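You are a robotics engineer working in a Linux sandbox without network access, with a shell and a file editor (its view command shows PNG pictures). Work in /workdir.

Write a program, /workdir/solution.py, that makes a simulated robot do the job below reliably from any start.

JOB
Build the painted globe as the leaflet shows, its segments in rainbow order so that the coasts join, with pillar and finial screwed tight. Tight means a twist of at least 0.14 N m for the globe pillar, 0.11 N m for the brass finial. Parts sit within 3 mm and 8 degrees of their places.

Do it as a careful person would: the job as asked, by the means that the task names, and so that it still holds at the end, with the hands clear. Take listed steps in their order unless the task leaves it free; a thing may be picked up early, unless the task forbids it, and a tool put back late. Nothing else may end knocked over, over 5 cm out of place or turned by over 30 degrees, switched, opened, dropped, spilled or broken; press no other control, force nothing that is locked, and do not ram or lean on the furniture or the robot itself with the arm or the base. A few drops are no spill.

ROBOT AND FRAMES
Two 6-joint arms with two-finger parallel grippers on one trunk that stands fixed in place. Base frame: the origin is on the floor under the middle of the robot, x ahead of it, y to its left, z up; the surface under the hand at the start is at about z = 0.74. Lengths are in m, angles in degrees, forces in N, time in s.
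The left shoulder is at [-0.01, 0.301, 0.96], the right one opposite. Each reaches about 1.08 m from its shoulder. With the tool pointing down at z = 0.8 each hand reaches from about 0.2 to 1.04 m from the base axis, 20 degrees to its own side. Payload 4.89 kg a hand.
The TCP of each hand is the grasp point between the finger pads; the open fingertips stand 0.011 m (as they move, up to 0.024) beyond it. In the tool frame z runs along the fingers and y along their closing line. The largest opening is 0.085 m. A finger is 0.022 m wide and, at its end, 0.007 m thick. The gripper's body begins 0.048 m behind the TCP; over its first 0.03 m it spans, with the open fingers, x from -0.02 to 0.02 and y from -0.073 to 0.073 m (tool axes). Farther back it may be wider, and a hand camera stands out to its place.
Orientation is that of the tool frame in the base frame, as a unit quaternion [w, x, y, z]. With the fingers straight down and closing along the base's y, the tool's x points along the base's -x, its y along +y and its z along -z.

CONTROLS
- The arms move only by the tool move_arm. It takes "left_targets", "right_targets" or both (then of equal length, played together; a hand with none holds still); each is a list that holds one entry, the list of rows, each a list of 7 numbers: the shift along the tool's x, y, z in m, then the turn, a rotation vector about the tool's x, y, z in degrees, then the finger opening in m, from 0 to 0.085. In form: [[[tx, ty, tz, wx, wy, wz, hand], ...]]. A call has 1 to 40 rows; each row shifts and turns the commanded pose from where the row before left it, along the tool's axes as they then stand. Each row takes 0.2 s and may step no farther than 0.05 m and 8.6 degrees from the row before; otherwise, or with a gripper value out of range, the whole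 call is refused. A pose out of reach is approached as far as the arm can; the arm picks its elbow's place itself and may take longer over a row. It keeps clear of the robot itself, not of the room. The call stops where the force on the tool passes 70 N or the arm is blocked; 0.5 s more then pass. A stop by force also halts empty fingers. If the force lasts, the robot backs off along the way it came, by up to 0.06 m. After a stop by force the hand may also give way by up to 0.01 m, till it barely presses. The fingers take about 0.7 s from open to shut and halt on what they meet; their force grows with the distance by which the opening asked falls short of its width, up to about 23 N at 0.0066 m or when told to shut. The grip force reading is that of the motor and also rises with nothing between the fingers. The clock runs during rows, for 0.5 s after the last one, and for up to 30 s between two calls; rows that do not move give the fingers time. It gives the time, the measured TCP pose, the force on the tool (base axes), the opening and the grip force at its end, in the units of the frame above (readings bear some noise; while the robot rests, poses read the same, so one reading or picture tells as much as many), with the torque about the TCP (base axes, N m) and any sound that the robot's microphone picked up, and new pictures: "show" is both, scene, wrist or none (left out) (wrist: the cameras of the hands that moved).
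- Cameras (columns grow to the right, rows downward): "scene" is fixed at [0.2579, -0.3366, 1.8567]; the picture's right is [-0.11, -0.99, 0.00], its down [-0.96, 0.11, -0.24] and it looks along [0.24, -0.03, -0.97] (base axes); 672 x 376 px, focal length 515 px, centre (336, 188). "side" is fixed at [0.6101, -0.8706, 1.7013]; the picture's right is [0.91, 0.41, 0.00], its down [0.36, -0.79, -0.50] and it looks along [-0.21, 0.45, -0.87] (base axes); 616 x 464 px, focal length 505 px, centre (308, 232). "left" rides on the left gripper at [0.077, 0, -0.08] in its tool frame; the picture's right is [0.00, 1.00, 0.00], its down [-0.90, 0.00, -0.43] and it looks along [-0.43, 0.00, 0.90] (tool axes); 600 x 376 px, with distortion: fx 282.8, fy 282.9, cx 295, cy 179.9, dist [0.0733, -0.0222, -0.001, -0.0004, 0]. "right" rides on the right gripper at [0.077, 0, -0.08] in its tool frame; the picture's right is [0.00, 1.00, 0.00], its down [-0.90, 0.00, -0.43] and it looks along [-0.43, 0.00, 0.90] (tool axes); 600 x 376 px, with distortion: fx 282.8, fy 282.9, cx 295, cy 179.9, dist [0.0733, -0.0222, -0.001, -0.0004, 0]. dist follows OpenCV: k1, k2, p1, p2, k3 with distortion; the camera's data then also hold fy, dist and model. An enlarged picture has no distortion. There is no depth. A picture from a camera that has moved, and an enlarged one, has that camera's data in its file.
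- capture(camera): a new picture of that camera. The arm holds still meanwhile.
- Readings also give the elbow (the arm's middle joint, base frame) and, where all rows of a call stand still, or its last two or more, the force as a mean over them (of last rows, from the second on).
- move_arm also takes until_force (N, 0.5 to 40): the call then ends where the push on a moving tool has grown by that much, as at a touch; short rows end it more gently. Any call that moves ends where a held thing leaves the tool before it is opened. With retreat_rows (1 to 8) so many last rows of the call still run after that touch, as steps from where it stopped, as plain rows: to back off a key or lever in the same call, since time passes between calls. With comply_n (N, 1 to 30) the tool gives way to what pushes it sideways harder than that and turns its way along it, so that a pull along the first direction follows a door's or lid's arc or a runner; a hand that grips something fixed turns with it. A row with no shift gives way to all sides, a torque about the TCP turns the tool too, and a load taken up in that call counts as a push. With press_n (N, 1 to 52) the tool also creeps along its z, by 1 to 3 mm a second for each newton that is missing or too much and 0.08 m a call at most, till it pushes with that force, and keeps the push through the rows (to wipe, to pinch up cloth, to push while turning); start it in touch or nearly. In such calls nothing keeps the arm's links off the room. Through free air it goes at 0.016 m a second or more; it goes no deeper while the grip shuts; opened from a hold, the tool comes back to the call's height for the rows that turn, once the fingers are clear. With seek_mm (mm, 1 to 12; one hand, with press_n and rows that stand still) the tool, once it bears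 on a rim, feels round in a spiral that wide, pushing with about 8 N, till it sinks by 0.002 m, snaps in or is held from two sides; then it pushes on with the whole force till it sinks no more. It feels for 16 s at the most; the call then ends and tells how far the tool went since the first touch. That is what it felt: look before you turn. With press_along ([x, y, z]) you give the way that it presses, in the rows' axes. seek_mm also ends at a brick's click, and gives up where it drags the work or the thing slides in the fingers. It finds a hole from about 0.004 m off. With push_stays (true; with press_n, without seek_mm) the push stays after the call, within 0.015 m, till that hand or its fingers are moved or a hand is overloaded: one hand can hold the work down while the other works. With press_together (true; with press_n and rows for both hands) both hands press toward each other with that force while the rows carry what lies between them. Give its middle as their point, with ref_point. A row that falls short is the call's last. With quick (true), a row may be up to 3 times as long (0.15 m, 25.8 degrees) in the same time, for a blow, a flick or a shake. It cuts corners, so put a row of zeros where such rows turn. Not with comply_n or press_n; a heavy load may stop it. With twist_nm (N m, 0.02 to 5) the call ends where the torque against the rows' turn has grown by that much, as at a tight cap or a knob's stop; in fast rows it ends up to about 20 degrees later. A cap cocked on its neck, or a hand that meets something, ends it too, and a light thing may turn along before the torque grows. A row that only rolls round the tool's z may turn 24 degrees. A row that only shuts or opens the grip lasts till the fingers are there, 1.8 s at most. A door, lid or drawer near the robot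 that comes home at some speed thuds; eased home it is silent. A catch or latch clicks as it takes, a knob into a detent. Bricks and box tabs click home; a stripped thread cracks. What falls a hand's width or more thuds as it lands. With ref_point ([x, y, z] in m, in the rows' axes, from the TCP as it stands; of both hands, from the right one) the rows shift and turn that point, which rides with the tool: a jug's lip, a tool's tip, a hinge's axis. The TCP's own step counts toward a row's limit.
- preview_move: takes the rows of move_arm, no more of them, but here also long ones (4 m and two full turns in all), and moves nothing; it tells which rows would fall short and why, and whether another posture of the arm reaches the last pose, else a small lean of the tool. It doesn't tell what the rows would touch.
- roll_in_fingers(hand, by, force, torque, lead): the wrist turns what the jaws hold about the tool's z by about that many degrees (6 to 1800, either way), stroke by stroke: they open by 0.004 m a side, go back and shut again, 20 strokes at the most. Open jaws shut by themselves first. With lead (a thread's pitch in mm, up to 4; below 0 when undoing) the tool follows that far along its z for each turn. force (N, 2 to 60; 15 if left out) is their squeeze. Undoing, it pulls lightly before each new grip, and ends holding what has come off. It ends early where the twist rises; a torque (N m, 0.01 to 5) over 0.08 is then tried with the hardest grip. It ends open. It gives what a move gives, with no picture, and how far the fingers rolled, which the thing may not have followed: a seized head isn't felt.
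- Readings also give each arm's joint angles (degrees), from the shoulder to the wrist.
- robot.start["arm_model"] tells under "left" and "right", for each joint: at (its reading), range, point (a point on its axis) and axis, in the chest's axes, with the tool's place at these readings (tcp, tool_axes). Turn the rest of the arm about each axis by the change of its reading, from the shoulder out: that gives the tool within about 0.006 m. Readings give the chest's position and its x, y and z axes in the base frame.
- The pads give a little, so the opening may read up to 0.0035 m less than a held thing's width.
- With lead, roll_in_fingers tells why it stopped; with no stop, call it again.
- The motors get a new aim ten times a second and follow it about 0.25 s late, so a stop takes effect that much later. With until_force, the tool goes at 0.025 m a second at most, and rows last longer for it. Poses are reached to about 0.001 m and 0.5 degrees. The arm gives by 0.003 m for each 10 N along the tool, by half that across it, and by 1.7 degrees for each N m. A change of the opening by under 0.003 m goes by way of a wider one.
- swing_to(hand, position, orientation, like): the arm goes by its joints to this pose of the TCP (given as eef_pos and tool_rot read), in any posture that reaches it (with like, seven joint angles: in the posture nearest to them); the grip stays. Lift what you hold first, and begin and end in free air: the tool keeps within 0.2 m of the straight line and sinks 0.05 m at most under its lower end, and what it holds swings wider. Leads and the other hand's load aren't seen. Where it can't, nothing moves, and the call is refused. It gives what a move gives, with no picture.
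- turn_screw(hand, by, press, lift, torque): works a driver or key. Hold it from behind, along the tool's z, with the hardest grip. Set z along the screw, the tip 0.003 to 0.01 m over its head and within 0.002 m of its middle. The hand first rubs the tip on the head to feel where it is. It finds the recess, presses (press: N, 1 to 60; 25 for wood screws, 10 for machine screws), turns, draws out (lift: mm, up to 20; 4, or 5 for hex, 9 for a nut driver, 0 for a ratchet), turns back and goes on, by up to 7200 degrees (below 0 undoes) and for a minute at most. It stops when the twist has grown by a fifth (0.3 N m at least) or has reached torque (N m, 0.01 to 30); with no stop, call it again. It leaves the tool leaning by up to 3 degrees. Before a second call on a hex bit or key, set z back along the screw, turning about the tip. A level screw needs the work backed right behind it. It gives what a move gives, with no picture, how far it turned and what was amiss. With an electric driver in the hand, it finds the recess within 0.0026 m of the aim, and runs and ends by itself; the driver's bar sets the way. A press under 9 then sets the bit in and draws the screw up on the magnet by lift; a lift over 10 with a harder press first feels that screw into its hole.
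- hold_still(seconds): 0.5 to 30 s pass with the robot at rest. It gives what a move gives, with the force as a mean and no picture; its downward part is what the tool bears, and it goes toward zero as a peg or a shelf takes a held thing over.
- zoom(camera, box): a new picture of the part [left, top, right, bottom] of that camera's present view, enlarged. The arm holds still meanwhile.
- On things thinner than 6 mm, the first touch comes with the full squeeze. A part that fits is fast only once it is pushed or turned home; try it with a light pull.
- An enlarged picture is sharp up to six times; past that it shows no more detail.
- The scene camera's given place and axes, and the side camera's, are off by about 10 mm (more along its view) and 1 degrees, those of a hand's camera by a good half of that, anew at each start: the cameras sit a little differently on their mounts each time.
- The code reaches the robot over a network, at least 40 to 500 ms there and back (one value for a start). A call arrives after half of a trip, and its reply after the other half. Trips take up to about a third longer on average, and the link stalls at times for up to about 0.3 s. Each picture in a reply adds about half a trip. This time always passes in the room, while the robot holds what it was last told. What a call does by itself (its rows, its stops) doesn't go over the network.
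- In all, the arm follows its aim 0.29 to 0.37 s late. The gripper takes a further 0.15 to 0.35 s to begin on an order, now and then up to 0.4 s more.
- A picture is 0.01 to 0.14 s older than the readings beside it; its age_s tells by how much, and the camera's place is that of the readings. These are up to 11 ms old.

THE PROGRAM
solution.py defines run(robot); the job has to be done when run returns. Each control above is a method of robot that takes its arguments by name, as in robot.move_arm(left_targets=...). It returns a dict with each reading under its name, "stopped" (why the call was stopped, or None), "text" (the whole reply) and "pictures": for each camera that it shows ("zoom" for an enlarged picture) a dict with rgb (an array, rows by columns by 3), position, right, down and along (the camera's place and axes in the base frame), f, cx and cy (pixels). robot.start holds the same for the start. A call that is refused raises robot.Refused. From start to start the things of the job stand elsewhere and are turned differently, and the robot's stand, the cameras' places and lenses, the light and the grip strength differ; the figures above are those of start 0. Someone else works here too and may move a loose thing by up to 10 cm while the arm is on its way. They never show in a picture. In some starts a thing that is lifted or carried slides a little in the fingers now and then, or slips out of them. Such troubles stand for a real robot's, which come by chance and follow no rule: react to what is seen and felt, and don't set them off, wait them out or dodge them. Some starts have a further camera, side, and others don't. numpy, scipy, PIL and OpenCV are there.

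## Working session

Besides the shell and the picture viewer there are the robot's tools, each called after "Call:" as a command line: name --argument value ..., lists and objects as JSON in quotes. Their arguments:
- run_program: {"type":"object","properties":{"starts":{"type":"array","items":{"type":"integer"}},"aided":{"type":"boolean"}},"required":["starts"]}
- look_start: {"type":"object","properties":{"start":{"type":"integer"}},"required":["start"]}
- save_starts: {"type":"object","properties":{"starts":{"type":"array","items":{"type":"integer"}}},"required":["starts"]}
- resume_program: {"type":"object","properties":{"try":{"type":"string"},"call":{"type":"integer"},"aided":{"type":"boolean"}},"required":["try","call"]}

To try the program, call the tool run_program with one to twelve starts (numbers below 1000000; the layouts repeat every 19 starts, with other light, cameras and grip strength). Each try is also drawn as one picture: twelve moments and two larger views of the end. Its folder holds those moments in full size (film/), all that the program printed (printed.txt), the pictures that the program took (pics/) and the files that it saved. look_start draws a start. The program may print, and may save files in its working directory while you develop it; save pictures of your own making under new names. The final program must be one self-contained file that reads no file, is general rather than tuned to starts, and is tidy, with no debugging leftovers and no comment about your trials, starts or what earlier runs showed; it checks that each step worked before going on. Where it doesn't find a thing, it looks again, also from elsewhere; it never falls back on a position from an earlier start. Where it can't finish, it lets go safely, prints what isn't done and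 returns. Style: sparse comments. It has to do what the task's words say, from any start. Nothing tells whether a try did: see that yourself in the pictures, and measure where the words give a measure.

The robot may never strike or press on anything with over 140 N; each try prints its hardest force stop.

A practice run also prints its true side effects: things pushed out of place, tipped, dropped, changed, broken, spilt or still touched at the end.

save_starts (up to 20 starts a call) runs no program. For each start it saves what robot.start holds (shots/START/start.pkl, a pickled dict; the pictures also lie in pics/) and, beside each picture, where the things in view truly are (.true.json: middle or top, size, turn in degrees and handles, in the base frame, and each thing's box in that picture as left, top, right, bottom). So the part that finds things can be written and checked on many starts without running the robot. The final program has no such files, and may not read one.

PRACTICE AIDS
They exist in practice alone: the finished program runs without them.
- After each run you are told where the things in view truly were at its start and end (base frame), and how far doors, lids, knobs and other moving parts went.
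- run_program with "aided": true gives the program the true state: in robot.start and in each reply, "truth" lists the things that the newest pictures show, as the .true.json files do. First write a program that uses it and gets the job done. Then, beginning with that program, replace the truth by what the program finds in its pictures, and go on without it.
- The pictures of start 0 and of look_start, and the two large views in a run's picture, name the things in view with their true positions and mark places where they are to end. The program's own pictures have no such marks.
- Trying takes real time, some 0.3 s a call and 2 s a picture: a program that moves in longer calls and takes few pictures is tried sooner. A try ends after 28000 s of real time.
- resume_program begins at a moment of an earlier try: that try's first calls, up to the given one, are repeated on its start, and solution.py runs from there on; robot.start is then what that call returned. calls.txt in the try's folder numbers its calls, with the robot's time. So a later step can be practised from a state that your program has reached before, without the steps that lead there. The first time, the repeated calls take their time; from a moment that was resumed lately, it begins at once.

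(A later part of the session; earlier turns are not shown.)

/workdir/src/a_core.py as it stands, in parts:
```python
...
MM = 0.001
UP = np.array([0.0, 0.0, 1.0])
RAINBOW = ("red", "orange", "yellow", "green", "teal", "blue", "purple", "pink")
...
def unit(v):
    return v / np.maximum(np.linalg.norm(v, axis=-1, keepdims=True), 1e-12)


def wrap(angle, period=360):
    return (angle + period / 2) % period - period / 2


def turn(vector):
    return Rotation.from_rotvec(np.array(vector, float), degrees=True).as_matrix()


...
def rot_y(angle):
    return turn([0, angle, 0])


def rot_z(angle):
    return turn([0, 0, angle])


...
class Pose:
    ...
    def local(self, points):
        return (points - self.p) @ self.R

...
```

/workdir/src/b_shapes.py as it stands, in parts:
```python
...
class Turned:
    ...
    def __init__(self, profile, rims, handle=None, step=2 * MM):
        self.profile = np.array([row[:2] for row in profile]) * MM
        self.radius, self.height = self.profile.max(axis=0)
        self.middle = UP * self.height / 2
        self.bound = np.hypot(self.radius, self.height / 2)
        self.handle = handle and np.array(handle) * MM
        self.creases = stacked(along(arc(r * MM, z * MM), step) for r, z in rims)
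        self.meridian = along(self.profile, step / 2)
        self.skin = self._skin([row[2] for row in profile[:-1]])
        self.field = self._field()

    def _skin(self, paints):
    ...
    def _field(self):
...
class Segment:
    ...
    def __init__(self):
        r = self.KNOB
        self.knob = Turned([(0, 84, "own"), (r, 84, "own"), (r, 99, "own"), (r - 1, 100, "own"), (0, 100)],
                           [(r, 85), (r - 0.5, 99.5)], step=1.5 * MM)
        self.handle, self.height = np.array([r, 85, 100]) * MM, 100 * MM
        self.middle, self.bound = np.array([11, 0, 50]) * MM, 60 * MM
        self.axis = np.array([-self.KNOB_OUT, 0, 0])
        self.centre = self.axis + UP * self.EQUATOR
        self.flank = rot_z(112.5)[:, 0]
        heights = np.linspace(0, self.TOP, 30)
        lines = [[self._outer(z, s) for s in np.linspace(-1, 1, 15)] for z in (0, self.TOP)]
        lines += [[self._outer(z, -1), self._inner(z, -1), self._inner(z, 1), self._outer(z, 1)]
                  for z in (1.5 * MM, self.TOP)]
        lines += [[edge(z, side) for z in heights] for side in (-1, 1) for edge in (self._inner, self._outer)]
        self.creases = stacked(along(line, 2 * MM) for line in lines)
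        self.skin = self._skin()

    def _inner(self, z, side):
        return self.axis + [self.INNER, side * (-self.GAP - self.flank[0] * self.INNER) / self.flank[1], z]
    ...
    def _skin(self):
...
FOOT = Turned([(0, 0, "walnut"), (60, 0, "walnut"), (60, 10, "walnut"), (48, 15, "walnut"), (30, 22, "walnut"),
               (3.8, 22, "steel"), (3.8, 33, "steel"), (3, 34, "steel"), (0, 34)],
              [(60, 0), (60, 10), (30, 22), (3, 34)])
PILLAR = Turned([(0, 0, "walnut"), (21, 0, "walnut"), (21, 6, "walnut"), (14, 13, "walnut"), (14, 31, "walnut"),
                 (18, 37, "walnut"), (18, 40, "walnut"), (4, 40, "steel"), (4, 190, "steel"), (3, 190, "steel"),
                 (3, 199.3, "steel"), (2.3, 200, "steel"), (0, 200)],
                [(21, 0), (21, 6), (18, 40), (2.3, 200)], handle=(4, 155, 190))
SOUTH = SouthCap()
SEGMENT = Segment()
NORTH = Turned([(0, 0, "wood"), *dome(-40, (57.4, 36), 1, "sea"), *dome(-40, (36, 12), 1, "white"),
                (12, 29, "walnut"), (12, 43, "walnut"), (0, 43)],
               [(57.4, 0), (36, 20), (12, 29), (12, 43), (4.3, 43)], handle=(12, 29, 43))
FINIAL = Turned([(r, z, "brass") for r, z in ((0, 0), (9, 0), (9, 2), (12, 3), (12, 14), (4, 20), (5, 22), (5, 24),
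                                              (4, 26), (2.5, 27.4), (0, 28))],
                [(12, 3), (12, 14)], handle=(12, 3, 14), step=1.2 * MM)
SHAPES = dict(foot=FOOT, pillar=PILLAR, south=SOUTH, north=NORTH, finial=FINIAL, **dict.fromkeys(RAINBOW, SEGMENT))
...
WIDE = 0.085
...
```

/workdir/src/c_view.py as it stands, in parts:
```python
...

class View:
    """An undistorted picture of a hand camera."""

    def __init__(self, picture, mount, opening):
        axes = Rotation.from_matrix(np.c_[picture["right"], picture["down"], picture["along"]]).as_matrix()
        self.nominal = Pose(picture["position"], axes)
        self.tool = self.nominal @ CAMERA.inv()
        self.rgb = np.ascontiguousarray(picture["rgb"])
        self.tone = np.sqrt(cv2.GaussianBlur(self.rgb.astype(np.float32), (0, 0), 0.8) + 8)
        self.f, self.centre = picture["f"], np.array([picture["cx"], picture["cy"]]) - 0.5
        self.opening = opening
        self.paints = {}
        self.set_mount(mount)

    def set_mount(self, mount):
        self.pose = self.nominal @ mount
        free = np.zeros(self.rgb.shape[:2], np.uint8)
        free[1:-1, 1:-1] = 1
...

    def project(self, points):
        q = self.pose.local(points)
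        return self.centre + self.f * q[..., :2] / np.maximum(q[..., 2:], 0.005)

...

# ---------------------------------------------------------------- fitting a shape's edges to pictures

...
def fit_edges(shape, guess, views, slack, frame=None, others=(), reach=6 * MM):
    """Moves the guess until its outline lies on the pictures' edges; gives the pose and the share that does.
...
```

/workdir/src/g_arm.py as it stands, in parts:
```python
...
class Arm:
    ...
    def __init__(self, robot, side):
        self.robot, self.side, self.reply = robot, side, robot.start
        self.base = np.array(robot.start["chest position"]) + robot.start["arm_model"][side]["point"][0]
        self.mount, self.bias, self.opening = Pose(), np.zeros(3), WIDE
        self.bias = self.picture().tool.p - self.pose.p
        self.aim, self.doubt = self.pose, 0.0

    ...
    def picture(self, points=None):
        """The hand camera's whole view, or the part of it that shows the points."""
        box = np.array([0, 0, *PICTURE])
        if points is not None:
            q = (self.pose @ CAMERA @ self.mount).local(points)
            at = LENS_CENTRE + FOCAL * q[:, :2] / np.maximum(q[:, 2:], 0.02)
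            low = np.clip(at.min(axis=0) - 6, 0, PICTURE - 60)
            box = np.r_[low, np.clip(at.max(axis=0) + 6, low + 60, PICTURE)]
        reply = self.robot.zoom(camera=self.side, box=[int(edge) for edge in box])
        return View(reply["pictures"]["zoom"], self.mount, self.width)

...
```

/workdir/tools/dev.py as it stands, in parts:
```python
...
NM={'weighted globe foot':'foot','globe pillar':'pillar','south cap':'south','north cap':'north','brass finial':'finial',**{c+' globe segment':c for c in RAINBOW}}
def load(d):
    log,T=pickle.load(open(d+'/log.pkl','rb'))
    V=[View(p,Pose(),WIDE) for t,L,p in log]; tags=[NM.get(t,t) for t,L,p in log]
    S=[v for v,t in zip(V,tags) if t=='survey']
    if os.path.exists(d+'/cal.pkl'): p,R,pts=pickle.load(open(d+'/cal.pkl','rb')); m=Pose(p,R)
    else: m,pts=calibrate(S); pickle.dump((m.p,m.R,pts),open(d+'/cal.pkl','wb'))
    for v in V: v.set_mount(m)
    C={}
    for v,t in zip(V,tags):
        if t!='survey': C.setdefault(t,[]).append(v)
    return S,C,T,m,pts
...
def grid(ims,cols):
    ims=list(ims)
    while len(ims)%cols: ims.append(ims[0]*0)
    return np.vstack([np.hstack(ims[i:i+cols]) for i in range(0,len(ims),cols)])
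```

```bash
cd /workdir && python - <<'EOF'
s=open('/workdir/src/c_view.py').read()
s=s.replace('''class View:
    """An undistorted picture of a hand camera."""

    def __init__(self, picture, mount, opening):''','''# Hue and saturation, each with its spread, in light that makes the table grey.
PAINTS = dict(red=(3, 5, 0.6, 0.1), orange=(26, 3, 0.73, 0.1), yellow=(47.5, 2.5, 0.66, 0.12),
              green=(106, 14, 0.45, 0.11), teal=(176, 7, 0.57, 0.13), blue=(223, 6, 0.55, 0.12),
              purple=(266, 11, 0.46, 0.11), pink=(338, 9, 0.35, 0.08), sea=(202.5, 6, 0.43, 0.11),
              wood=(35, 3.5, 0.33, 0.085), walnut=(18, 5, 0.35, 0.1), brass=(39, 2.7, 0.7, 0.12),
              grey=(0, 1e6, 0.02, 0.055))


def paint_tables():
    hue, saturation = np.meshgrid(np.arange(361), np.linspace(0, 1, 51), indexing="ij")
    odds = {name: np.exp(-0.5 * ((wrap(hue - h) / dh) ** 2 + ((saturation - s) / ds) ** 2))
            for name, (h, dh, s, ds) in PAINTS.items()}
    return {name: (255 * table / (sum(odds.values()) + 0.001)).astype(np.uint8) for name, table in odds.items()}


class View:
    """An undistorted picture of a hand camera."""
    TABLES = paint_tables()

    def __init__(self, picture, mount, light, opening):''')
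s=s.replace('''        self.paints = {}
        self.set_mount(mount)

    def set_mount(self, mount):
        self.pose = self.nominal @ mount
''','''        self.adjust(mount, light)

    def adjust(self, mount, light):
        self.pose = self.nominal @ mount
        balanced = (np.maximum(self.tone ** 2 - 8, 0) / light).astype(np.float32)
        hue, saturation, value = cv2.split(cv2.cvtColor(balanced, cv2.COLOR_RGB2HSV))
        self.shades = np.rint(hue).astype(np.int16), np.rint(50 * saturation).astype(np.int16)
        self.lit, self.paints = value > 0.22 * np.percentile(value, 80), {}
''')
s=s.replace('''    def project(self, points):''','''    def paint(self, *names):
        """How likely each pixel has one of these paints, from 0 to 255."""
        if names not in self.paints:
            self.paints[names] = sum(self.TABLES[name] for name in names)[self.shades] * (self.lit & self.free)
        return self.paints[names]

    def project(self, points):''')
s=s.replace('''# ---------------------------------------------------------------- fitting''','''def light_colour(views, ground):
    colours = np.vstack([view.rgb[view.cells(ground)][view.free[view.cells(ground)]] for view in views]) + 1.0
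    return np.median(colours / colours[:, 1:2], axis=0)


# ---------------------------------------------------------------- fitting''')
open('/workdir/src/c_view.py','w').write(s)
s=open('/workdir/src/g_arm.py').read()
s=s.replace("self.mount, self.bias, self.opening = Pose(), np.zeros(3), WIDE","self.mount, self.light, self.bias, self.opening = Pose(), np.ones(3), np.zeros(3), WIDE").replace("self.mount, self.width)","self.mount, self.light, self.width)")
open('/workdir/src/g_arm.py','w').write(s)
s=open('/workdir/src/b_shapes.py').read()
s=s.replace('"white"','"grey"').replace('"steel"','"grey"')
open('/workdir/src/b_shapes.py','w').write(s)
s=open('/workdir/tools/dev.py').read()
s=s.replace("View(p,Pose(),WIDE)","View(p,Pose(),np.ones(3),WIDE)").replace("    for v in V: v.set_mount(m)\n","    li=light_colour(S,plane_grid((.35,-.65),(.7,.2),.01,.74))\n    for v in V: v.adjust(m,li)\n")
open('/workdir/tools/dev.py','w').write(s)
EOF
cat > src/d_room.py <<'EOF'
# ---------------------------------------------------------------- what stands on the table

def plane_grid(low, high, step, z):
    x, y = np.meshgrid(np.arange(low[0], high[0], step), np.arange(low[1], high[1], step), indexing="ij")
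    return np.stack([x, y, np.full(x.shape, z)], -1)


class Leaflet:
    """A sheet that leans back on a stand; x runs from its bottom edge to the back."""
    WIDTH, HEIGHT, DEPTH, SLOPE = 0.42, 0.265, 0.195, np.tan(np.radians(30))

    def __init__(self, pose, half_width):
        self.pose, self.half_width = pose, half_width

    def distance(self, points):
        x, y, z = np.moveaxis(self.pose.local(points), -1, 0)
        section = np.maximum.reduce([0.87 * (z * self.SLOPE - x), x + 0.15 * z - self.DEPTH, z - self.HEIGHT])
        beside = np.abs(y) - self.half_width
        return np.where((section > 0) & (beside > 0), np.hypot(section, beside), np.maximum(section, beside))

    def hides(self, eye, points):
        a, b, normal = self.pose.local(eye), self.pose.local(points), np.array([1, 0, -self.SLOPE])
        share = a @ normal / ((a - b) @ normal + 1e-12)
        hit = a + share[..., None] * (b - a)
        return (share > 0) & (share < 1.02) & (np.abs(hit[..., 1]) < self.half_width) & (hit[..., 2] < self.HEIGHT)

    @classmethod
    def among(cls, points, table):
        points = points[(points[:, 2] > table + 0.015) & (points[:, 2] < table + cls.HEIGHT)] - UP * table
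        random, found = np.random.default_rng(0), []
        while len(points) > 20:
            best = np.zeros(len(points), bool)
            for seed, yaw in zip(random.choice(points, 3000), random.uniform(-60, 60, 3000)):
                x, y, z = ((points - seed) @ rot_z(yaw)).T
                on = (np.abs(x - z * cls.SLOPE) < 3 * MM) & (np.abs(y - random.uniform(-0.2, 0.2)) < cls.WIDTH / 2)
                if on.sum() > best.sum() and np.std(z[on]) > 0.03:
                    best, R = on, rot_z(yaw)
            if best.sum() < 20:
                break
            x, y, z = (points[best] @ R).T
            middle = [np.median(x - z * cls.SLOPE), (y.min() + y.max()) / 2, table]
            found.append(cls(Pose(R @ middle, R), np.ptp(y) / 2 + np.clip(cls.WIDTH - np.ptp(y), 0.005, 0.04)))
            points = points[found[-1].distance(points + UP * table) > 0.02]
        return found


class Room:
    LOW, HIGH, CELL = np.array([0.22, -0.95]), np.array([1.0, 0.5]), 5 * MM

    def __init__(self, table, points):
        self.table = table
        self.leaflets = Leaflet.among(points, table)
        self.parts = {}
        self.ground = plane_grid(self.LOW, self.HIGH, self.CELL, table + 5 * MM)
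        self.clutter = np.zeros(self.ground.shape[:2])
        self.bare = np.zeros(self.ground.shape[:2], bool)

    def bodies(self, *without):
        return [(SHAPES[name], pose) for name, pose in self.parts.items() if name not in without]

    def in_sight(self, eye, points):
        return ~np.any([np.zeros(points.shape[:-1], bool)] + [sheet.hides(eye, points) for sheet in self.leaflets], 0)

    def vote(self, views, points, *paints):
        """The share of the views that show these paints at each point."""
        votes, count = 0.0, 0.5
        for view in views:
            cells = view.cells(points)
            seen = view.free[cells] & self.in_sight(view.pose.p, points)
            votes, count = votes + seen * view.paint(*paints)[cells] / 255, count + seen
        return votes / count

    def map_ground(self, views):
        """Marks where the table is bare, and guesses the height of the low things that aren't parts."""
        under = np.min([self.distance(self.ground + UP * z, table=False) for z in (0, 0.02, 0.04)], axis=0) < 7 * MM
        covered = ndimage.binary_opening((self.vote(views, self.ground, "grey") < 0.3) & ~under, np.ones((2, 2)))
        wood = covered & (self.vote(views, self.ground, "wood") > 0.4)
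        handles = covered & ndimage.binary_opening(self.vote(views, self.ground, "walnut") > 0.7)
        self.clutter = np.select([handles, ndimage.binary_erosion(wood, iterations=4), wood, covered],
                                 [0.11, 0.019, 0.01, 0.017])
        places = [(pose.p[:2] - self.LOW)[::-1] / self.CELL for pose in self.parts.values()]
        amid = cv2.fillConvexPoly(np.zeros(covered.shape, np.uint8), cv2.convexHull(np.array(places, np.int32)), 1)
        self.bare = ndimage.binary_dilation(amid, iterations=4) & ~covered

    def distance(self, points, without=(), table=True, within=0.08):
        """From each point to the nearest thing, where that is less than within."""
        flat = points.reshape(-1, 3)
        nearest = flat[:, 2] - self.table if table else np.ones(len(flat))
        for sheet in self.leaflets:
            nearest = np.minimum(nearest, sheet.distance(flat))
        for shape, pose in self.bodies(*without):
            offset = flat - pose(shape.middle)
            near = np.flatnonzero(np.einsum("ij,ij->i", offset, offset) < (shape.bound + within) ** 2)
            if len(near):
                nearest[near] = np.minimum(nearest[near], shape.distance(pose.local(flat[near])))
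        return np.minimum(nearest, within).reshape(points.shape[:-1])

    def above_clutter(self, points):
        cell = np.rint((points[..., :2] - self.LOW) / self.CELL).astype(int).clip(0, np.array(self.clutter.shape) - 1)
        return points[..., 2] - self.table - self.clutter[cell[..., 0], cell[..., 1]]


EOF
cat > src/e_find.py <<'EOF'
# ---------------------------------------------------------------- finding a part

class Finder:
    """Tries a part in the ways it can rest, wherever its telling paint shows, and keeps what looks most like it."""
    # Telling paint, where on the part that is (mm), and the tilt and roll of each way to rest.
    TRAITS = {FOOT: ("walnut", (0, 0, 20), [(0, 0)]),
              PILLAR: ("walnut", (0, 0, 25), [(0, 0), (95, 0)]),
              SOUTH: ("wood", (0, 0, 30), [(0, 0), (35, 0), (118, 0)]),
              NORTH: ("sea", (47, 0, 11), [(0, 0), (140, 0)]),
              FINIAL: ("brass", (0, 0, 12), [(0, 0), (90, 0)]),
              SEGMENT: ("own", (5, 0, 88), [(0, 0), *itertools.product((90, 62), (0, -112.5, 112.5))])}

    def __init__(self, name, room, views):
        self.name, self.shape, self.room, self.views = name, SHAPES[name], room, views
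        paint, mark, self.rests = self.TRAITS[self.shape]
        self.paint, self.mark = self.paints_of(paint), np.array(mark) * MM
        self.hull = np.vstack([self.shape.creases[0][::3], self.shape.skin[0][::3]])
        self.random = np.random.default_rng(0)

    def paints_of(self, paint):
        return {"own": (self.name,), "map": (self.name, "sea")}.get(paint, (paint,))

    def likeness(self, R, p, every=1):
        """For many poses at once, how well the pictures show each face of the part in its paint."""
        points, normals, paints = (column[::every] for column in self.shape.skin)
        match, weight = np.zeros((2, len(p), len(points)))
        middles = p + R @ self.shape.middle
        for view in self.views:
            at, size = view.project(middles), np.array(view.free.shape[::-1])
            rows = np.flatnonzero((np.abs(at / size - 0.5) < 0.55).all(1) & self.room.in_sight(view.pose.p, middles))
            sight = np.einsum("ni,nij->nj", unit(view.pose.p - middles[rows]), R[rows])
            cells = view.cells(points @ R[rows].transpose(0, 2, 1) + p[rows, None])
            facing = np.maximum(sight @ normals.T - 0.1, 0) * view.free[cells]
            weight[rows] += facing
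            for paint in set(paints):
                on = np.flatnonzero(paints == paint)
                shown = view.paint(*self.paints_of(paint))[cells[0][:, on], cells[1][:, on]]
                match[rows[:, None], on] += facing[:, on] * shown / 255
        telling = paints == self.TRAITS[self.shape][0]
        return ((match.sum(1) / (weight.sum(1) + 12 / every)) ** 0.7
                * (match[:, telling].sum(1) / (weight[:, telling].sum(1) + 2 / every)) ** 0.3)

    def resting_height(self, R):
        return self.room.table - (R[:, 2] @ self.hull.T).min(axis=1)

    def rough_poses(self, tilt, roll, low, high):
        R = np.array([rot_z(yaw) @ rot_y(tilt) @ rot_z(roll) for yaw in range(0, 360, 20)])
        spots = plane_grid(low, high, 7 * MM, self.resting_height(R)[0] + R[0, 2] @ self.mark).reshape(-1, 3)
        votes = self.room.vote(self.views, spots, *self.paint)
        spots = spots[np.argsort(-votes)[:np.sum(votes > 0.12)]]
        spots = spots[self.room.distance(spots, [self.name], table=False) > 3 * MM]
        if self.shape.period != 360 and not tilt and not self.mark[0]:
            R = R[:1]
        spots = spots[:(2000 if self.shape is SEGMENT else 6000) // len(R)]
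        R, spots = np.tile(R, (len(spots), 1, 1)), np.repeat(spots, len(R), axis=0)
        p = spots - R @ self.mark
        middles, found = p + R @ self.shape.middle, []
        scores = self.likeness(R, p, 5) * (self.room.distance(middles, [self.name], table=False) > 5 * MM)
        while len(found) < 4 and scores.max(initial=0) > 0.25:
            best = scores.argmax()
            found.append((scores[best], Pose(p[best], R[best])))
            scores[np.linalg.norm(middles - middles[best], axis=1) < self.shape.bound / 2] = 0
        return found

    def climb(self, pose):
        wobble = np.array([1, 1, 1] if pose.tilt > 1 else [0, 0, 1])
        for scale in np.geomspace(1, 0.25, 8):
            noise = self.random.normal(size=(60, 2, 3)) * scale
            R = turn(noise[:, 0] * 12 * wobble) @ pose.R
            p = pose(self.shape.middle) + noise[:, 1] * 5 * MM - R @ self.shape.middle
            p[:, 2] = np.clip(p[:, 2], self.resting_height(R) - MM, self.resting_height(R) + 19 * MM)
            best = np.argsort(-self.likeness(R, p, 2))[:6]
            pose = Pose(p[best].mean(axis=0), Rotation.from_matrix(R[best]).mean().as_matrix())
        return pose

    def sharpen(self, pose, reach=8 * MM):
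        """The pose fitted to the edges, and how convincing it is, from 0 to 1."""
        views = [view for view in self.views if self.room.in_sight(view.pose.p, pose(self.shape.middle))]
        lean = 8 if pose.tilt > 3 else 1.5
        slack = [6, 6, 6, lean, lean, 10 if self.shape.period else 0]
        pose, support = max((fit_edges(self.shape, pose @ Pose(R=rot_z(yaw)), views, slack,
                                       pose @ Pose(self.shape.middle), self.room.bodies(self.name), reach)
                             for yaw in ((0, 15, -15) if self.shape is SOUTH else (0,))), key=lambda fit: fit[1])
        return pose, self.likeness(pose.R[None], pose.p[None])[0] * support

    def search(self, low=Room.LOW, high=Room.HIGH):
        rough = sorted((found for rest in self.rests for found in self.rough_poses(*rest, low, high)),
                       key=lambda found: -found[0])
        poses = [self.climb(pose) for score, pose in rough[:8] if score > 0.75 * rough[0][0]]
        scores = [self.likeness(pose.R[None], pose.p[None])[0] for pose in poses]
        return sorted((self.sharpen(pose) for pose, score in zip(poses, scores) if score > 0.85 * max(scores)),
                      key=lambda found: -found[1])


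EOF
cat > tools/t7.py <<'EOF'
exec(open('tools/dev.py').read())
ims=[]
for d in sys.argv[1:]:
    t0=time.time(); S,C,T,m,pts=load(d); room=Room(.74,pts); TT={NM[t['name']]:t for t in T if t['name'] in NM}
    print(d,[(l.pose([.099,0,0])[:2].round(3).tolist(),round(l.pose.yaw-90),round(float(l.half_width),3)) for l in room.leaflets],round(time.time()-t0)); o=[]
    for n in ('foot','north',*RAINBOW,'south','pillar','finial'):
        t0=time.time(); F=Finder(n,room,S).search(); s=SHAPES[n]
        if not F: o.append(n+' NONE'); continue
        p,q=F[0]; room.parts[n]=p; t=TT[n]; e=np.linalg.norm(p(s.middle)-t['centre'])*1000
        alt=max([b for a,b in F if np.linalg.norm(a.p-p.p)>.01],default=0)
        bad=e>4 or abs(p.tilt-t['tilt'])>4 or (s.period and t['tilt']<3 and abs(wrap(p.yaw-t['yaw'],s.period))>4)
        o.append(f"{n[:4]} {q:.2f}/{alt:.2f}"+(f" t{p.tilt:.0f}" if t['tilt'] else '')+(f" BAD e{e:.0f} t{p.tilt:.0f}/{t['tilt']} {p.p}" if bad else '')+f" {time.time()-t0:.0f}s")
    print('  ','; '.join(o),flush=True); room.map_ground(S)
    pickle.dump({n:(p.p,p.R) for n,p in room.parts.items()},open(d+'/parts.pkl','wb'))
    im=np.zeros((*room.bare.shape,3),np.uint8); im[...,1]=room.bare*90; im[...,2]=np.clip(room.clutter*12000,0,255); im[...,0]=255*(room.distance(room.ground+UP*.01,table=False)<0); im[room.clutter>.1]=255
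    ims.append(cv2.resize(im[::-1,::-1],None,fx=1.7,fy=1.7))
cv2.imwrite('v/a.png',grid(ims,3))
EOF
export OMP_NUM_THREADS=1 OPENBLAS_NUM_THREADS=1; time python tools/t7.py runs/013_start48 runs/013_start57 runs/013_start54
```

```text
runs/013_start48 [([0.796, -0.257], -89, 0.223), ([0.787, 0.224], -90, 0.134)] 1
   foot 0.87/0.00 1s; nort 0.91/0.00 1s; red 0.77/0.36 2s; oran 0.78/0.29 1s; yell 0.76/0.30 1s; gree 0.75/0.22 t58 2s; teal 0.83/0.00 1s; blue 0.71/0.00 t92 1s; purp 0.70/0.20 t89 1s; pink 0.76/0.00 1s; sout 0.90/0.27 7s; pill 0.24/0.24 BAD e255 t101/0 [ 0.47 -0.24  0.77] 3s; fini 0.45/0.41 BAD e584 t101/0 [ 0.29 -0.86  0.76] 1s
runs/013_start57 [([0.808, -0.301], -78, 0.227), ([0.786, 0.211], -90, 0.175)] 1
   foot 0.90/0.00 1s; nort 0.90/0.00 1s; red 0.20/0.19 t135 BAD e553 t135/92 [0.51 0.48 0.82] 1s; oran 0.83/0.00 1s; yell 0.78/0.00 1s; gree 0.80/0.00 t91 1s; teal 0.80/0.00 1s; blue 0.82/0.47 1s; purp 0.86/0.00 1s; pink 0.83/0.00 1s; sout 0.89/0.49 8s; pill 0.77/0.24 3s; fini 0.59/0.37 1s
runs/013_start54 [([0.872, -0.224], -82, 0.225), ([0.835, 0.207], -90, 0.168)] 0
   foot 0.82/0.00 1s; nort 0.87/0.00 1s; red 0.80/0.00 1s; oran 0.78/0.00 1s; yell 0.68/0.00 t84 1s; gree 0.83/0.00 t66 1s; teal 0.77/0.00 1s; blue 0.74/0.30 2s; purp 0.79/0.00 1s; pink 0.81/0.00 1s; sout 0.89/0.29 9s; pill 0.76/0.28 2s; fini 0.23/0.22 BAD e725 t0/0 [ 0.3  -0.85  0.74] 1s
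real	1m7.811s
user	1m7.300s
sys	0m0.507s
```

View /workdir/v/a.png

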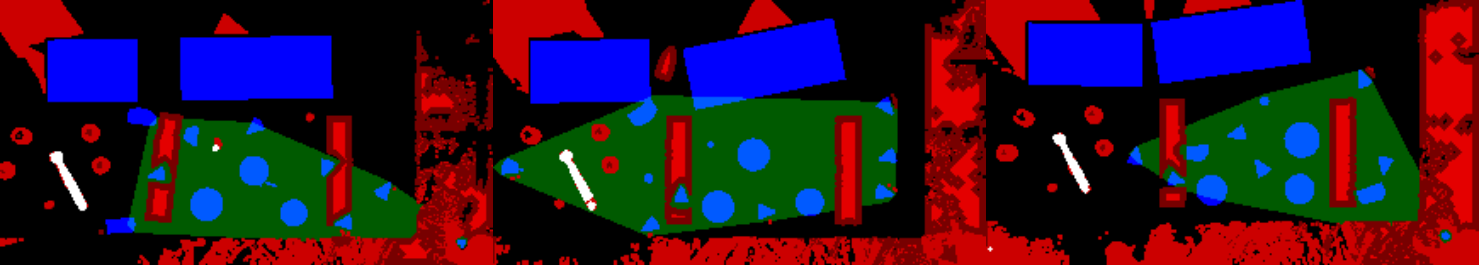

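```bash
cd /workdir && python - <<'EOF'
def sub(f,*pairs):
    s=open(f).read()
    for a,b in pairs:
        assert a in s,a
        s=s.replace(a,b)
    open(f,'w').write(s)
sub('src/c_view.py',('''        self.shades = np.rint(hue).astype(np.int16), np.rint(50 * saturation).astype(np.int16)
        self.lit, self.paints = value > 0.22 * np.percentile(value, 80), {}
''','''        self.shades = np.rint(hue).astype(np.int16), np.rint(50 * saturation).astype(np.int16)
        self.lit, self.paints = value > np.where(saturation < 0.2, 0.48, 0.2) * np.percentile(value, 70), {}
'''))
sub('src/d_room.py',('''    def __init__(self, table, points):''','''    def __init__(self, table, views, points):'''),
('''        self.bare = np.zeros(self.ground.shape[:2], bool)
''','''        patches = ndimage.label(ndimage.binary_opening(self.vote(views, self.ground, "grey") > 0.5, iterations=3))[0]
        self.top = self.bare = self.spanned(np.argwhere(patches == np.bincount(patches[patches > 0]).argmax()))

    def cells(self, points):
        cell = np.rint((points[..., :2] - self.LOW) / self.CELL).astype(int).clip(0, np.array(self.clutter.shape) - 1)
        return cell[..., 0], cell[..., 1]

    def spanned(self, cells):
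        hull = cv2.convexHull(np.array(cells, np.int32)[:, ::-1].copy())
        return cv2.fillConvexPoly(np.zeros(self.clutter.shape, np.uint8), hull, 1) > 0
'''),
('''        self.clutter = np.select(''','''        self.clutter = self.top * np.select('''),
('''                                 [0.11,''','''                                            [0.11,'''),
('''        places = [(pose.p[:2] - self.LOW)[::-1] / self.CELL for pose in self.parts.values()]
        amid = cv2.fillConvexPoly(np.zeros(covered.shape, np.uint8), cv2.convexHull(np.array(places, np.int32)), 1)
        self.bare = ndimage.binary_dilation(amid, iterations=4) & ~covered
''','''        self.bare = ndimage.binary_erosion(self.top, iterations=10) & ~covered
'''),
('''        cell = np.rint((points[..., :2] - self.LOW) / self.CELL).astype(int).clip(0, np.array(self.clutter.shape) - 1)
        return points[..., 2] - self.table - self.clutter[cell[..., 0], cell[..., 1]]''','''        return points[..., 2] - self.table - self.clutter[self.cells(points)]'''))
sub('src/e_find.py',('''        self.hull = np.vstack([self.shape.creases[0][::3], self.shape.skin[0][::3]])
''','''        self.unexplained = [view.free.astype(np.uint8) for view in views]
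        for view, mask in zip(views, self.unexplained):
            for shape, pose in room.bodies(name, "pillar"):
                cv2.fillConvexPoly(mask, cv2.convexHull(view.project(pose(shape.hull)).astype(np.int32)), 0)
'''),('self.hull.T','self.shape.hull.T'),
('''        for view in self.views:
            at, size''','''        for view, unexplained in zip(self.views, self.unexplained):
            at, size'''),("0) * view.free[cells]","0) * unexplained[cells]"),
(''' @ self.mark).reshape(-1, 3)
        votes = self.room.vote(self.views, spots, *self.paint)
        spots = spots[np.argsort(-votes)[:np.sum(votes > 0.12)]]
        spots = spots[self.room.distance(spots, [self.name], table=False) > 3 * MM]
''',''' @ self.mark)
        votes = self.room.vote(self.views, spots, *self.paint)
        votes *= ndimage.binary_dilation(self.room.top, iterations=10)[self.room.cells(spots)]
        votes *= self.room.distance(spots, [self.name], table=False) > 3 * MM
        peaks = votes > np.maximum(0.7 * ndimage.maximum_filter(votes, 5), 0.04)
        spots = spots[peaks][np.argsort(-votes[peaks])]
'''),("(2000 if self.shape is SEGMENT else 6000)","6000"),
("        while len(found) < 4","        scores *= ndimage.binary_dilation(self.room.top, iterations=4)[self.room.cells(middles)]\n        while len(found) < 4"))
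sub('src/b_shapes.py',('''        self.field = self._field()
''','''        self.hull = np.vstack([self.creases[0][::3], self.skin[0][::3]])
        self.field = self._field()
'''),('''        self.skin = self._skin()
''','''        self.skin = self._skin()
        self.hull = np.vstack([self.creases[0][::3], self.skin[0][::3], self.knob.creases[0][::4]])
'''))
sub('tools/t7.py',("Room(.74,pts)","Room(.74,S,pts)"),("im[...,1]=room.bare*90","im[...,1]=room.bare*60+room.top*50"))
EOF
cat > tools/sub.py <<'EOF'
def sub(f,*pairs):
    s=open(f).read()
    for a,b in pairs:
        assert a in s,a
        s=s.replace(a,b)
    open(f,'w').write(s)
EOF
export OMP_NUM_THREADS=1 OPENBLAS_NUM_THREADS=1; python tools/t7.py runs/012* runs/013_start{39,41,42,43,45} > v/o1.txt & sleep 30; python tools/t7.py runs/013_start{46,47,48,50,54,55,57}; wait; cat v/o1.txt
```

```text
runs/013_start46 [([0.812, -0.347], -91, 0.228), ([0.785, 0.196], -90, 0.208)] 1
   foot 0.87/0.00 1s; nort 0.89/0.00 1s; red 0.77/0.00 1s; oran 0.81/0.00 t93 1s; yell 0.76/0.00 t93 1s; gree 0.81/0.00 1s; teal 0.79/0.00 1s; blue 0.78/0.00 1s; purp 0.77/0.00 1s; pink 0.80/0.00 1s; sout 0.86/0.47 8s; pill 0.77/0.24 2s; fini 0.48/0.41 2s
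runs/013_start47 [([0.817, -0.304], -92, 0.222), ([0.786, 0.219], -92, 0.128)] 1
   foot 0.83/0.00 1s; nort 0.89/0.00 1s; red 0.15/0.14 t98 BAD e46 t98/90 [0.57 0.02 0.79] 1s; oran 0.71/0.45 2s; yell 0.69/0.00 1s; gree 0.76/0.00 1s; teal 0.82/0.00 1s; blue 0.78/0.00 1s; purp 0.54/0.26 t80 2s; pink 0.75/0.00 1s; sout 0.83/0.21 11s; pill 0.79/0.20 2s; fini 0.57/0.36 BAD e4 t44/0 [ 0.5  -0.11  0.74] 1s
runs/013_start48 [([0.796, -0.257], -89, 0.223), ([0.787, 0.224], -90, 0.134)] 1
   foot 0.86/0.00 1s; nort 0.91/0.00 1s; red 0.77/0.36 2s; oran 0.78/0.29 2s; yell 0.76/0.30 2s; gree 0.75/0.22 t58 2s; teal 0.83/0.00 1s; blue 0.06/0.00 t84 BAD e301 t84/92 [0.58 0.01 0.76] 1s; purp 0.21/0.00 t114 BAD e68 t114/90 [ 0.62 -0.01  0.79] 1s; pink 0.76/0.00 1s; sout 0.90/0.00 7s; pill 0.65/0.22 3s; fini 0.43/0.36 1s
runs/013_start50 [([0.88, -0.318], -82, 0.223), ([0.832, 0.167], -90, 0.169)] 1
   foot 0.85/0.00 1s; nort 0.88/0.00 1s; red 0.79/0.00 2s; oran 0.77/0.22 2s; yell 0.73/0.00 2s; gree 0.64/0.23 t90 2s; teal 0.78/0.00 1s; blue 0.79/0.00 1s; purp 0.80/0.00 1s; pink 0.78/0.00 1s; sout 0.85/0.36 11s; pill 0.75/0.28 3s; fini 0.39/0.32 2s
runs/013_start54 [([0.872, -0.224], -82, 0.225), ([0.835, 0.207], -90, 0.168)] 1
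   foot 0.82/0.00 1s; nort 0.87/0.00 1s; red 0.80/0.00 1s; oran 0.78/0.00 2s; yell 0.68/0.00 t84 2s; gree 0.83/0.00 t66 1s; teal 0.77/0.00 1s; blue 0.74/0.29 3s; purp 0.79/0.00 2s; pink 0.81/0.00 3s; sout 0.89/0.30 13s; pill 0.76/0.26 2s; fini 0.51/0.50 2s
runs/013_start55 [([0.773, -0.395], -90, 0.228), ([0.787, 0.14], -90, 0.206), ([0.659, -0.297], -122, 0.216)] 1
   foot 0.74/0.00 0s; nort 0.92/0.00 1s; red 0.80/0.00 2s; oran 0.71/0.00 t92 2s; yell 0.18/0.16 BAD e498 t58/0 [ 0.41 -0.25  0.77] 3s; gree 0.80/0.29 3s; teal NONE; blue 0.86/0.00 2s; purple NONE; pink 0.37/0.33 BAD e62 t87/0 [ 0.52 -0.63  0.78] 2s; sout 0.87/0.29 8s; pill 0.21/0.20 BAD e508 t67/0 [0.51 0.18 0.75] 2s; fini 0.49/0.40 1s
runs/013_start57 [([0.808, -0.301], -78, 0.227), ([0.786, 0.211], -90, 0.175)] 1
   foot 0.90/0.00 1s; nort 0.90/0.00 1s; red 0.18/0.00 t102 BAD e487 t102/92 [ 0.38 -0.18  0.8 ] 1s; oran 0.83/0.00 1s; yell 0.78/0.00 1s; green NONE; teal 0.80/0.00 1s; blue 0.38/0.30 BAD e17 t25/0 [ 0.46 -0.07  0.75] 2s; purple NONE; pink 0.83/0.00 1s; sout 0.88/0.53 11s; pill 0.13/0.00 BAD e678 t90/0 [ 0.68 -0.67  0.78] 1s; fini 0.59/0.47 2s
runs/012_start38 [([0.807, -0.3], -78, 0.227), ([0.786, 0.205], -90, 0.182)] 1
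   foot 0.86/0.00 1s; nort 0.85/0.00 1s; red 0.12/0.00 t62 BAD e468 t62/83 [ 0.39 -0.17  0.76] 1s; oran 0.81/0.00 1s; yell 0.80/0.00 1s; green NONE; teal 0.81/0.00 1s; blue 0.78/0.28 1s; purp 0.11/0.00 BAD e168 t1/0 [ 0.4  -0.13  0.74] 1s; pink 0.83/0.00 1s; sout 0.88/0.48 8s; pill 0.19/0.00 BAD e291 t111/0 [ 0.35 -0.11  0.8 ] 1s; fini 0.56/0.47 2s
runs/013_start39 [([0.823, -0.208], -82, 0.22), ([0.786, 0.274], -91, 0.161)] 1
   foot 0.86/0.00 1s; nort 0.91/0.00 1s; red 0.77/0.00 1s; oran 0.74/0.00 2s; yell 0.72/0.00 1s; gree 0.79/0.00 1s; teal 0.73/0.23 1s; blue 0.80/0.00 1s; purp 0.62/0.00 t91 1s; pink 0.82/0.00 1s; sout 0.87/0.24 10s; pill 0.73/0.23 1s; fini 0.49/0.41 2s
runs/013_start41 [([0.877, -0.265], -89, 0.224), ([0.836, 0.215], -90, 0.167)] 1
   foot 0.86/0.00 1s; nort 0.92/0.00 1s; red 0.80/0.00 1s; oran 0.71/0.00 2s; yell 0.76/0.00 t83 1s; gree 0.84/0.00 1s; teal 0.79/0.00 1s; blue 0.80/0.00 1s; purp 0.78/0.26 1s; pink 0.78/0.00 1s; sout 0.89/0.25 11s; pill 0.74/0.23 2s; fini 0.44/0.39 2s
runs/013_start42 [([0.822, -0.262], -75, 0.225)] 1
   foot 0.89/0.00 1s; nort 0.92/0.00 1s; red 0.79/0.00 t83 1s; oran 0.81/0.33 2s; yell 0.83/0.00 1s; gree 0.85/0.00 1s; teal 0.80/0.00 1s; blue 0.81/0.00 1s; purp 0.82/0.00 1s; pink 0.83/0.00 1s; sout 0.89/0.22 10s; pill 0.80/0.26 2s; fini 0.66/0.54 1s
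runs/013_start43 [([0.811, -0.229], -82, 0.223), ([0.786, 0.154], -91, 0.181)] 1
   foot 0.88/0.00 1s; nort 0.90/0.00 1s; red 0.75/0.00 t92 1s; oran 0.76/0.00 2s; yell 0.84/0.29 2s; gree 0.84/0.00 2s; teal 0.79/0.00 t84 1s; blue 0.82/0.29 2s; purp 0.64/0.00 t92 1s; pink 0.74/0.33 2s; sout 0.87/0.36 6s; pill 0.73/0.22 2s; fini 0.43/0.35 1s
runs/013_start45 [([0.806, -0.14], -95, 0.226)] 1
   foot 0.86/0.00 1s; nort 0.92/0.00 1s; red 0.77/0.00 1s; oran 0.81/0.00 2s; yell 0.76/0.34 2s; gree 0.82/0.30 6s; teal 0.75/0.00 3s; blue 0.86/0.15 1s; purp 0.72/0.20 t89 3s; pink 0.79/0.00 2s; sout 0.90/0.24 16s; pill 0.75/0.26 4s; fini 0.61/0.53 4s
```

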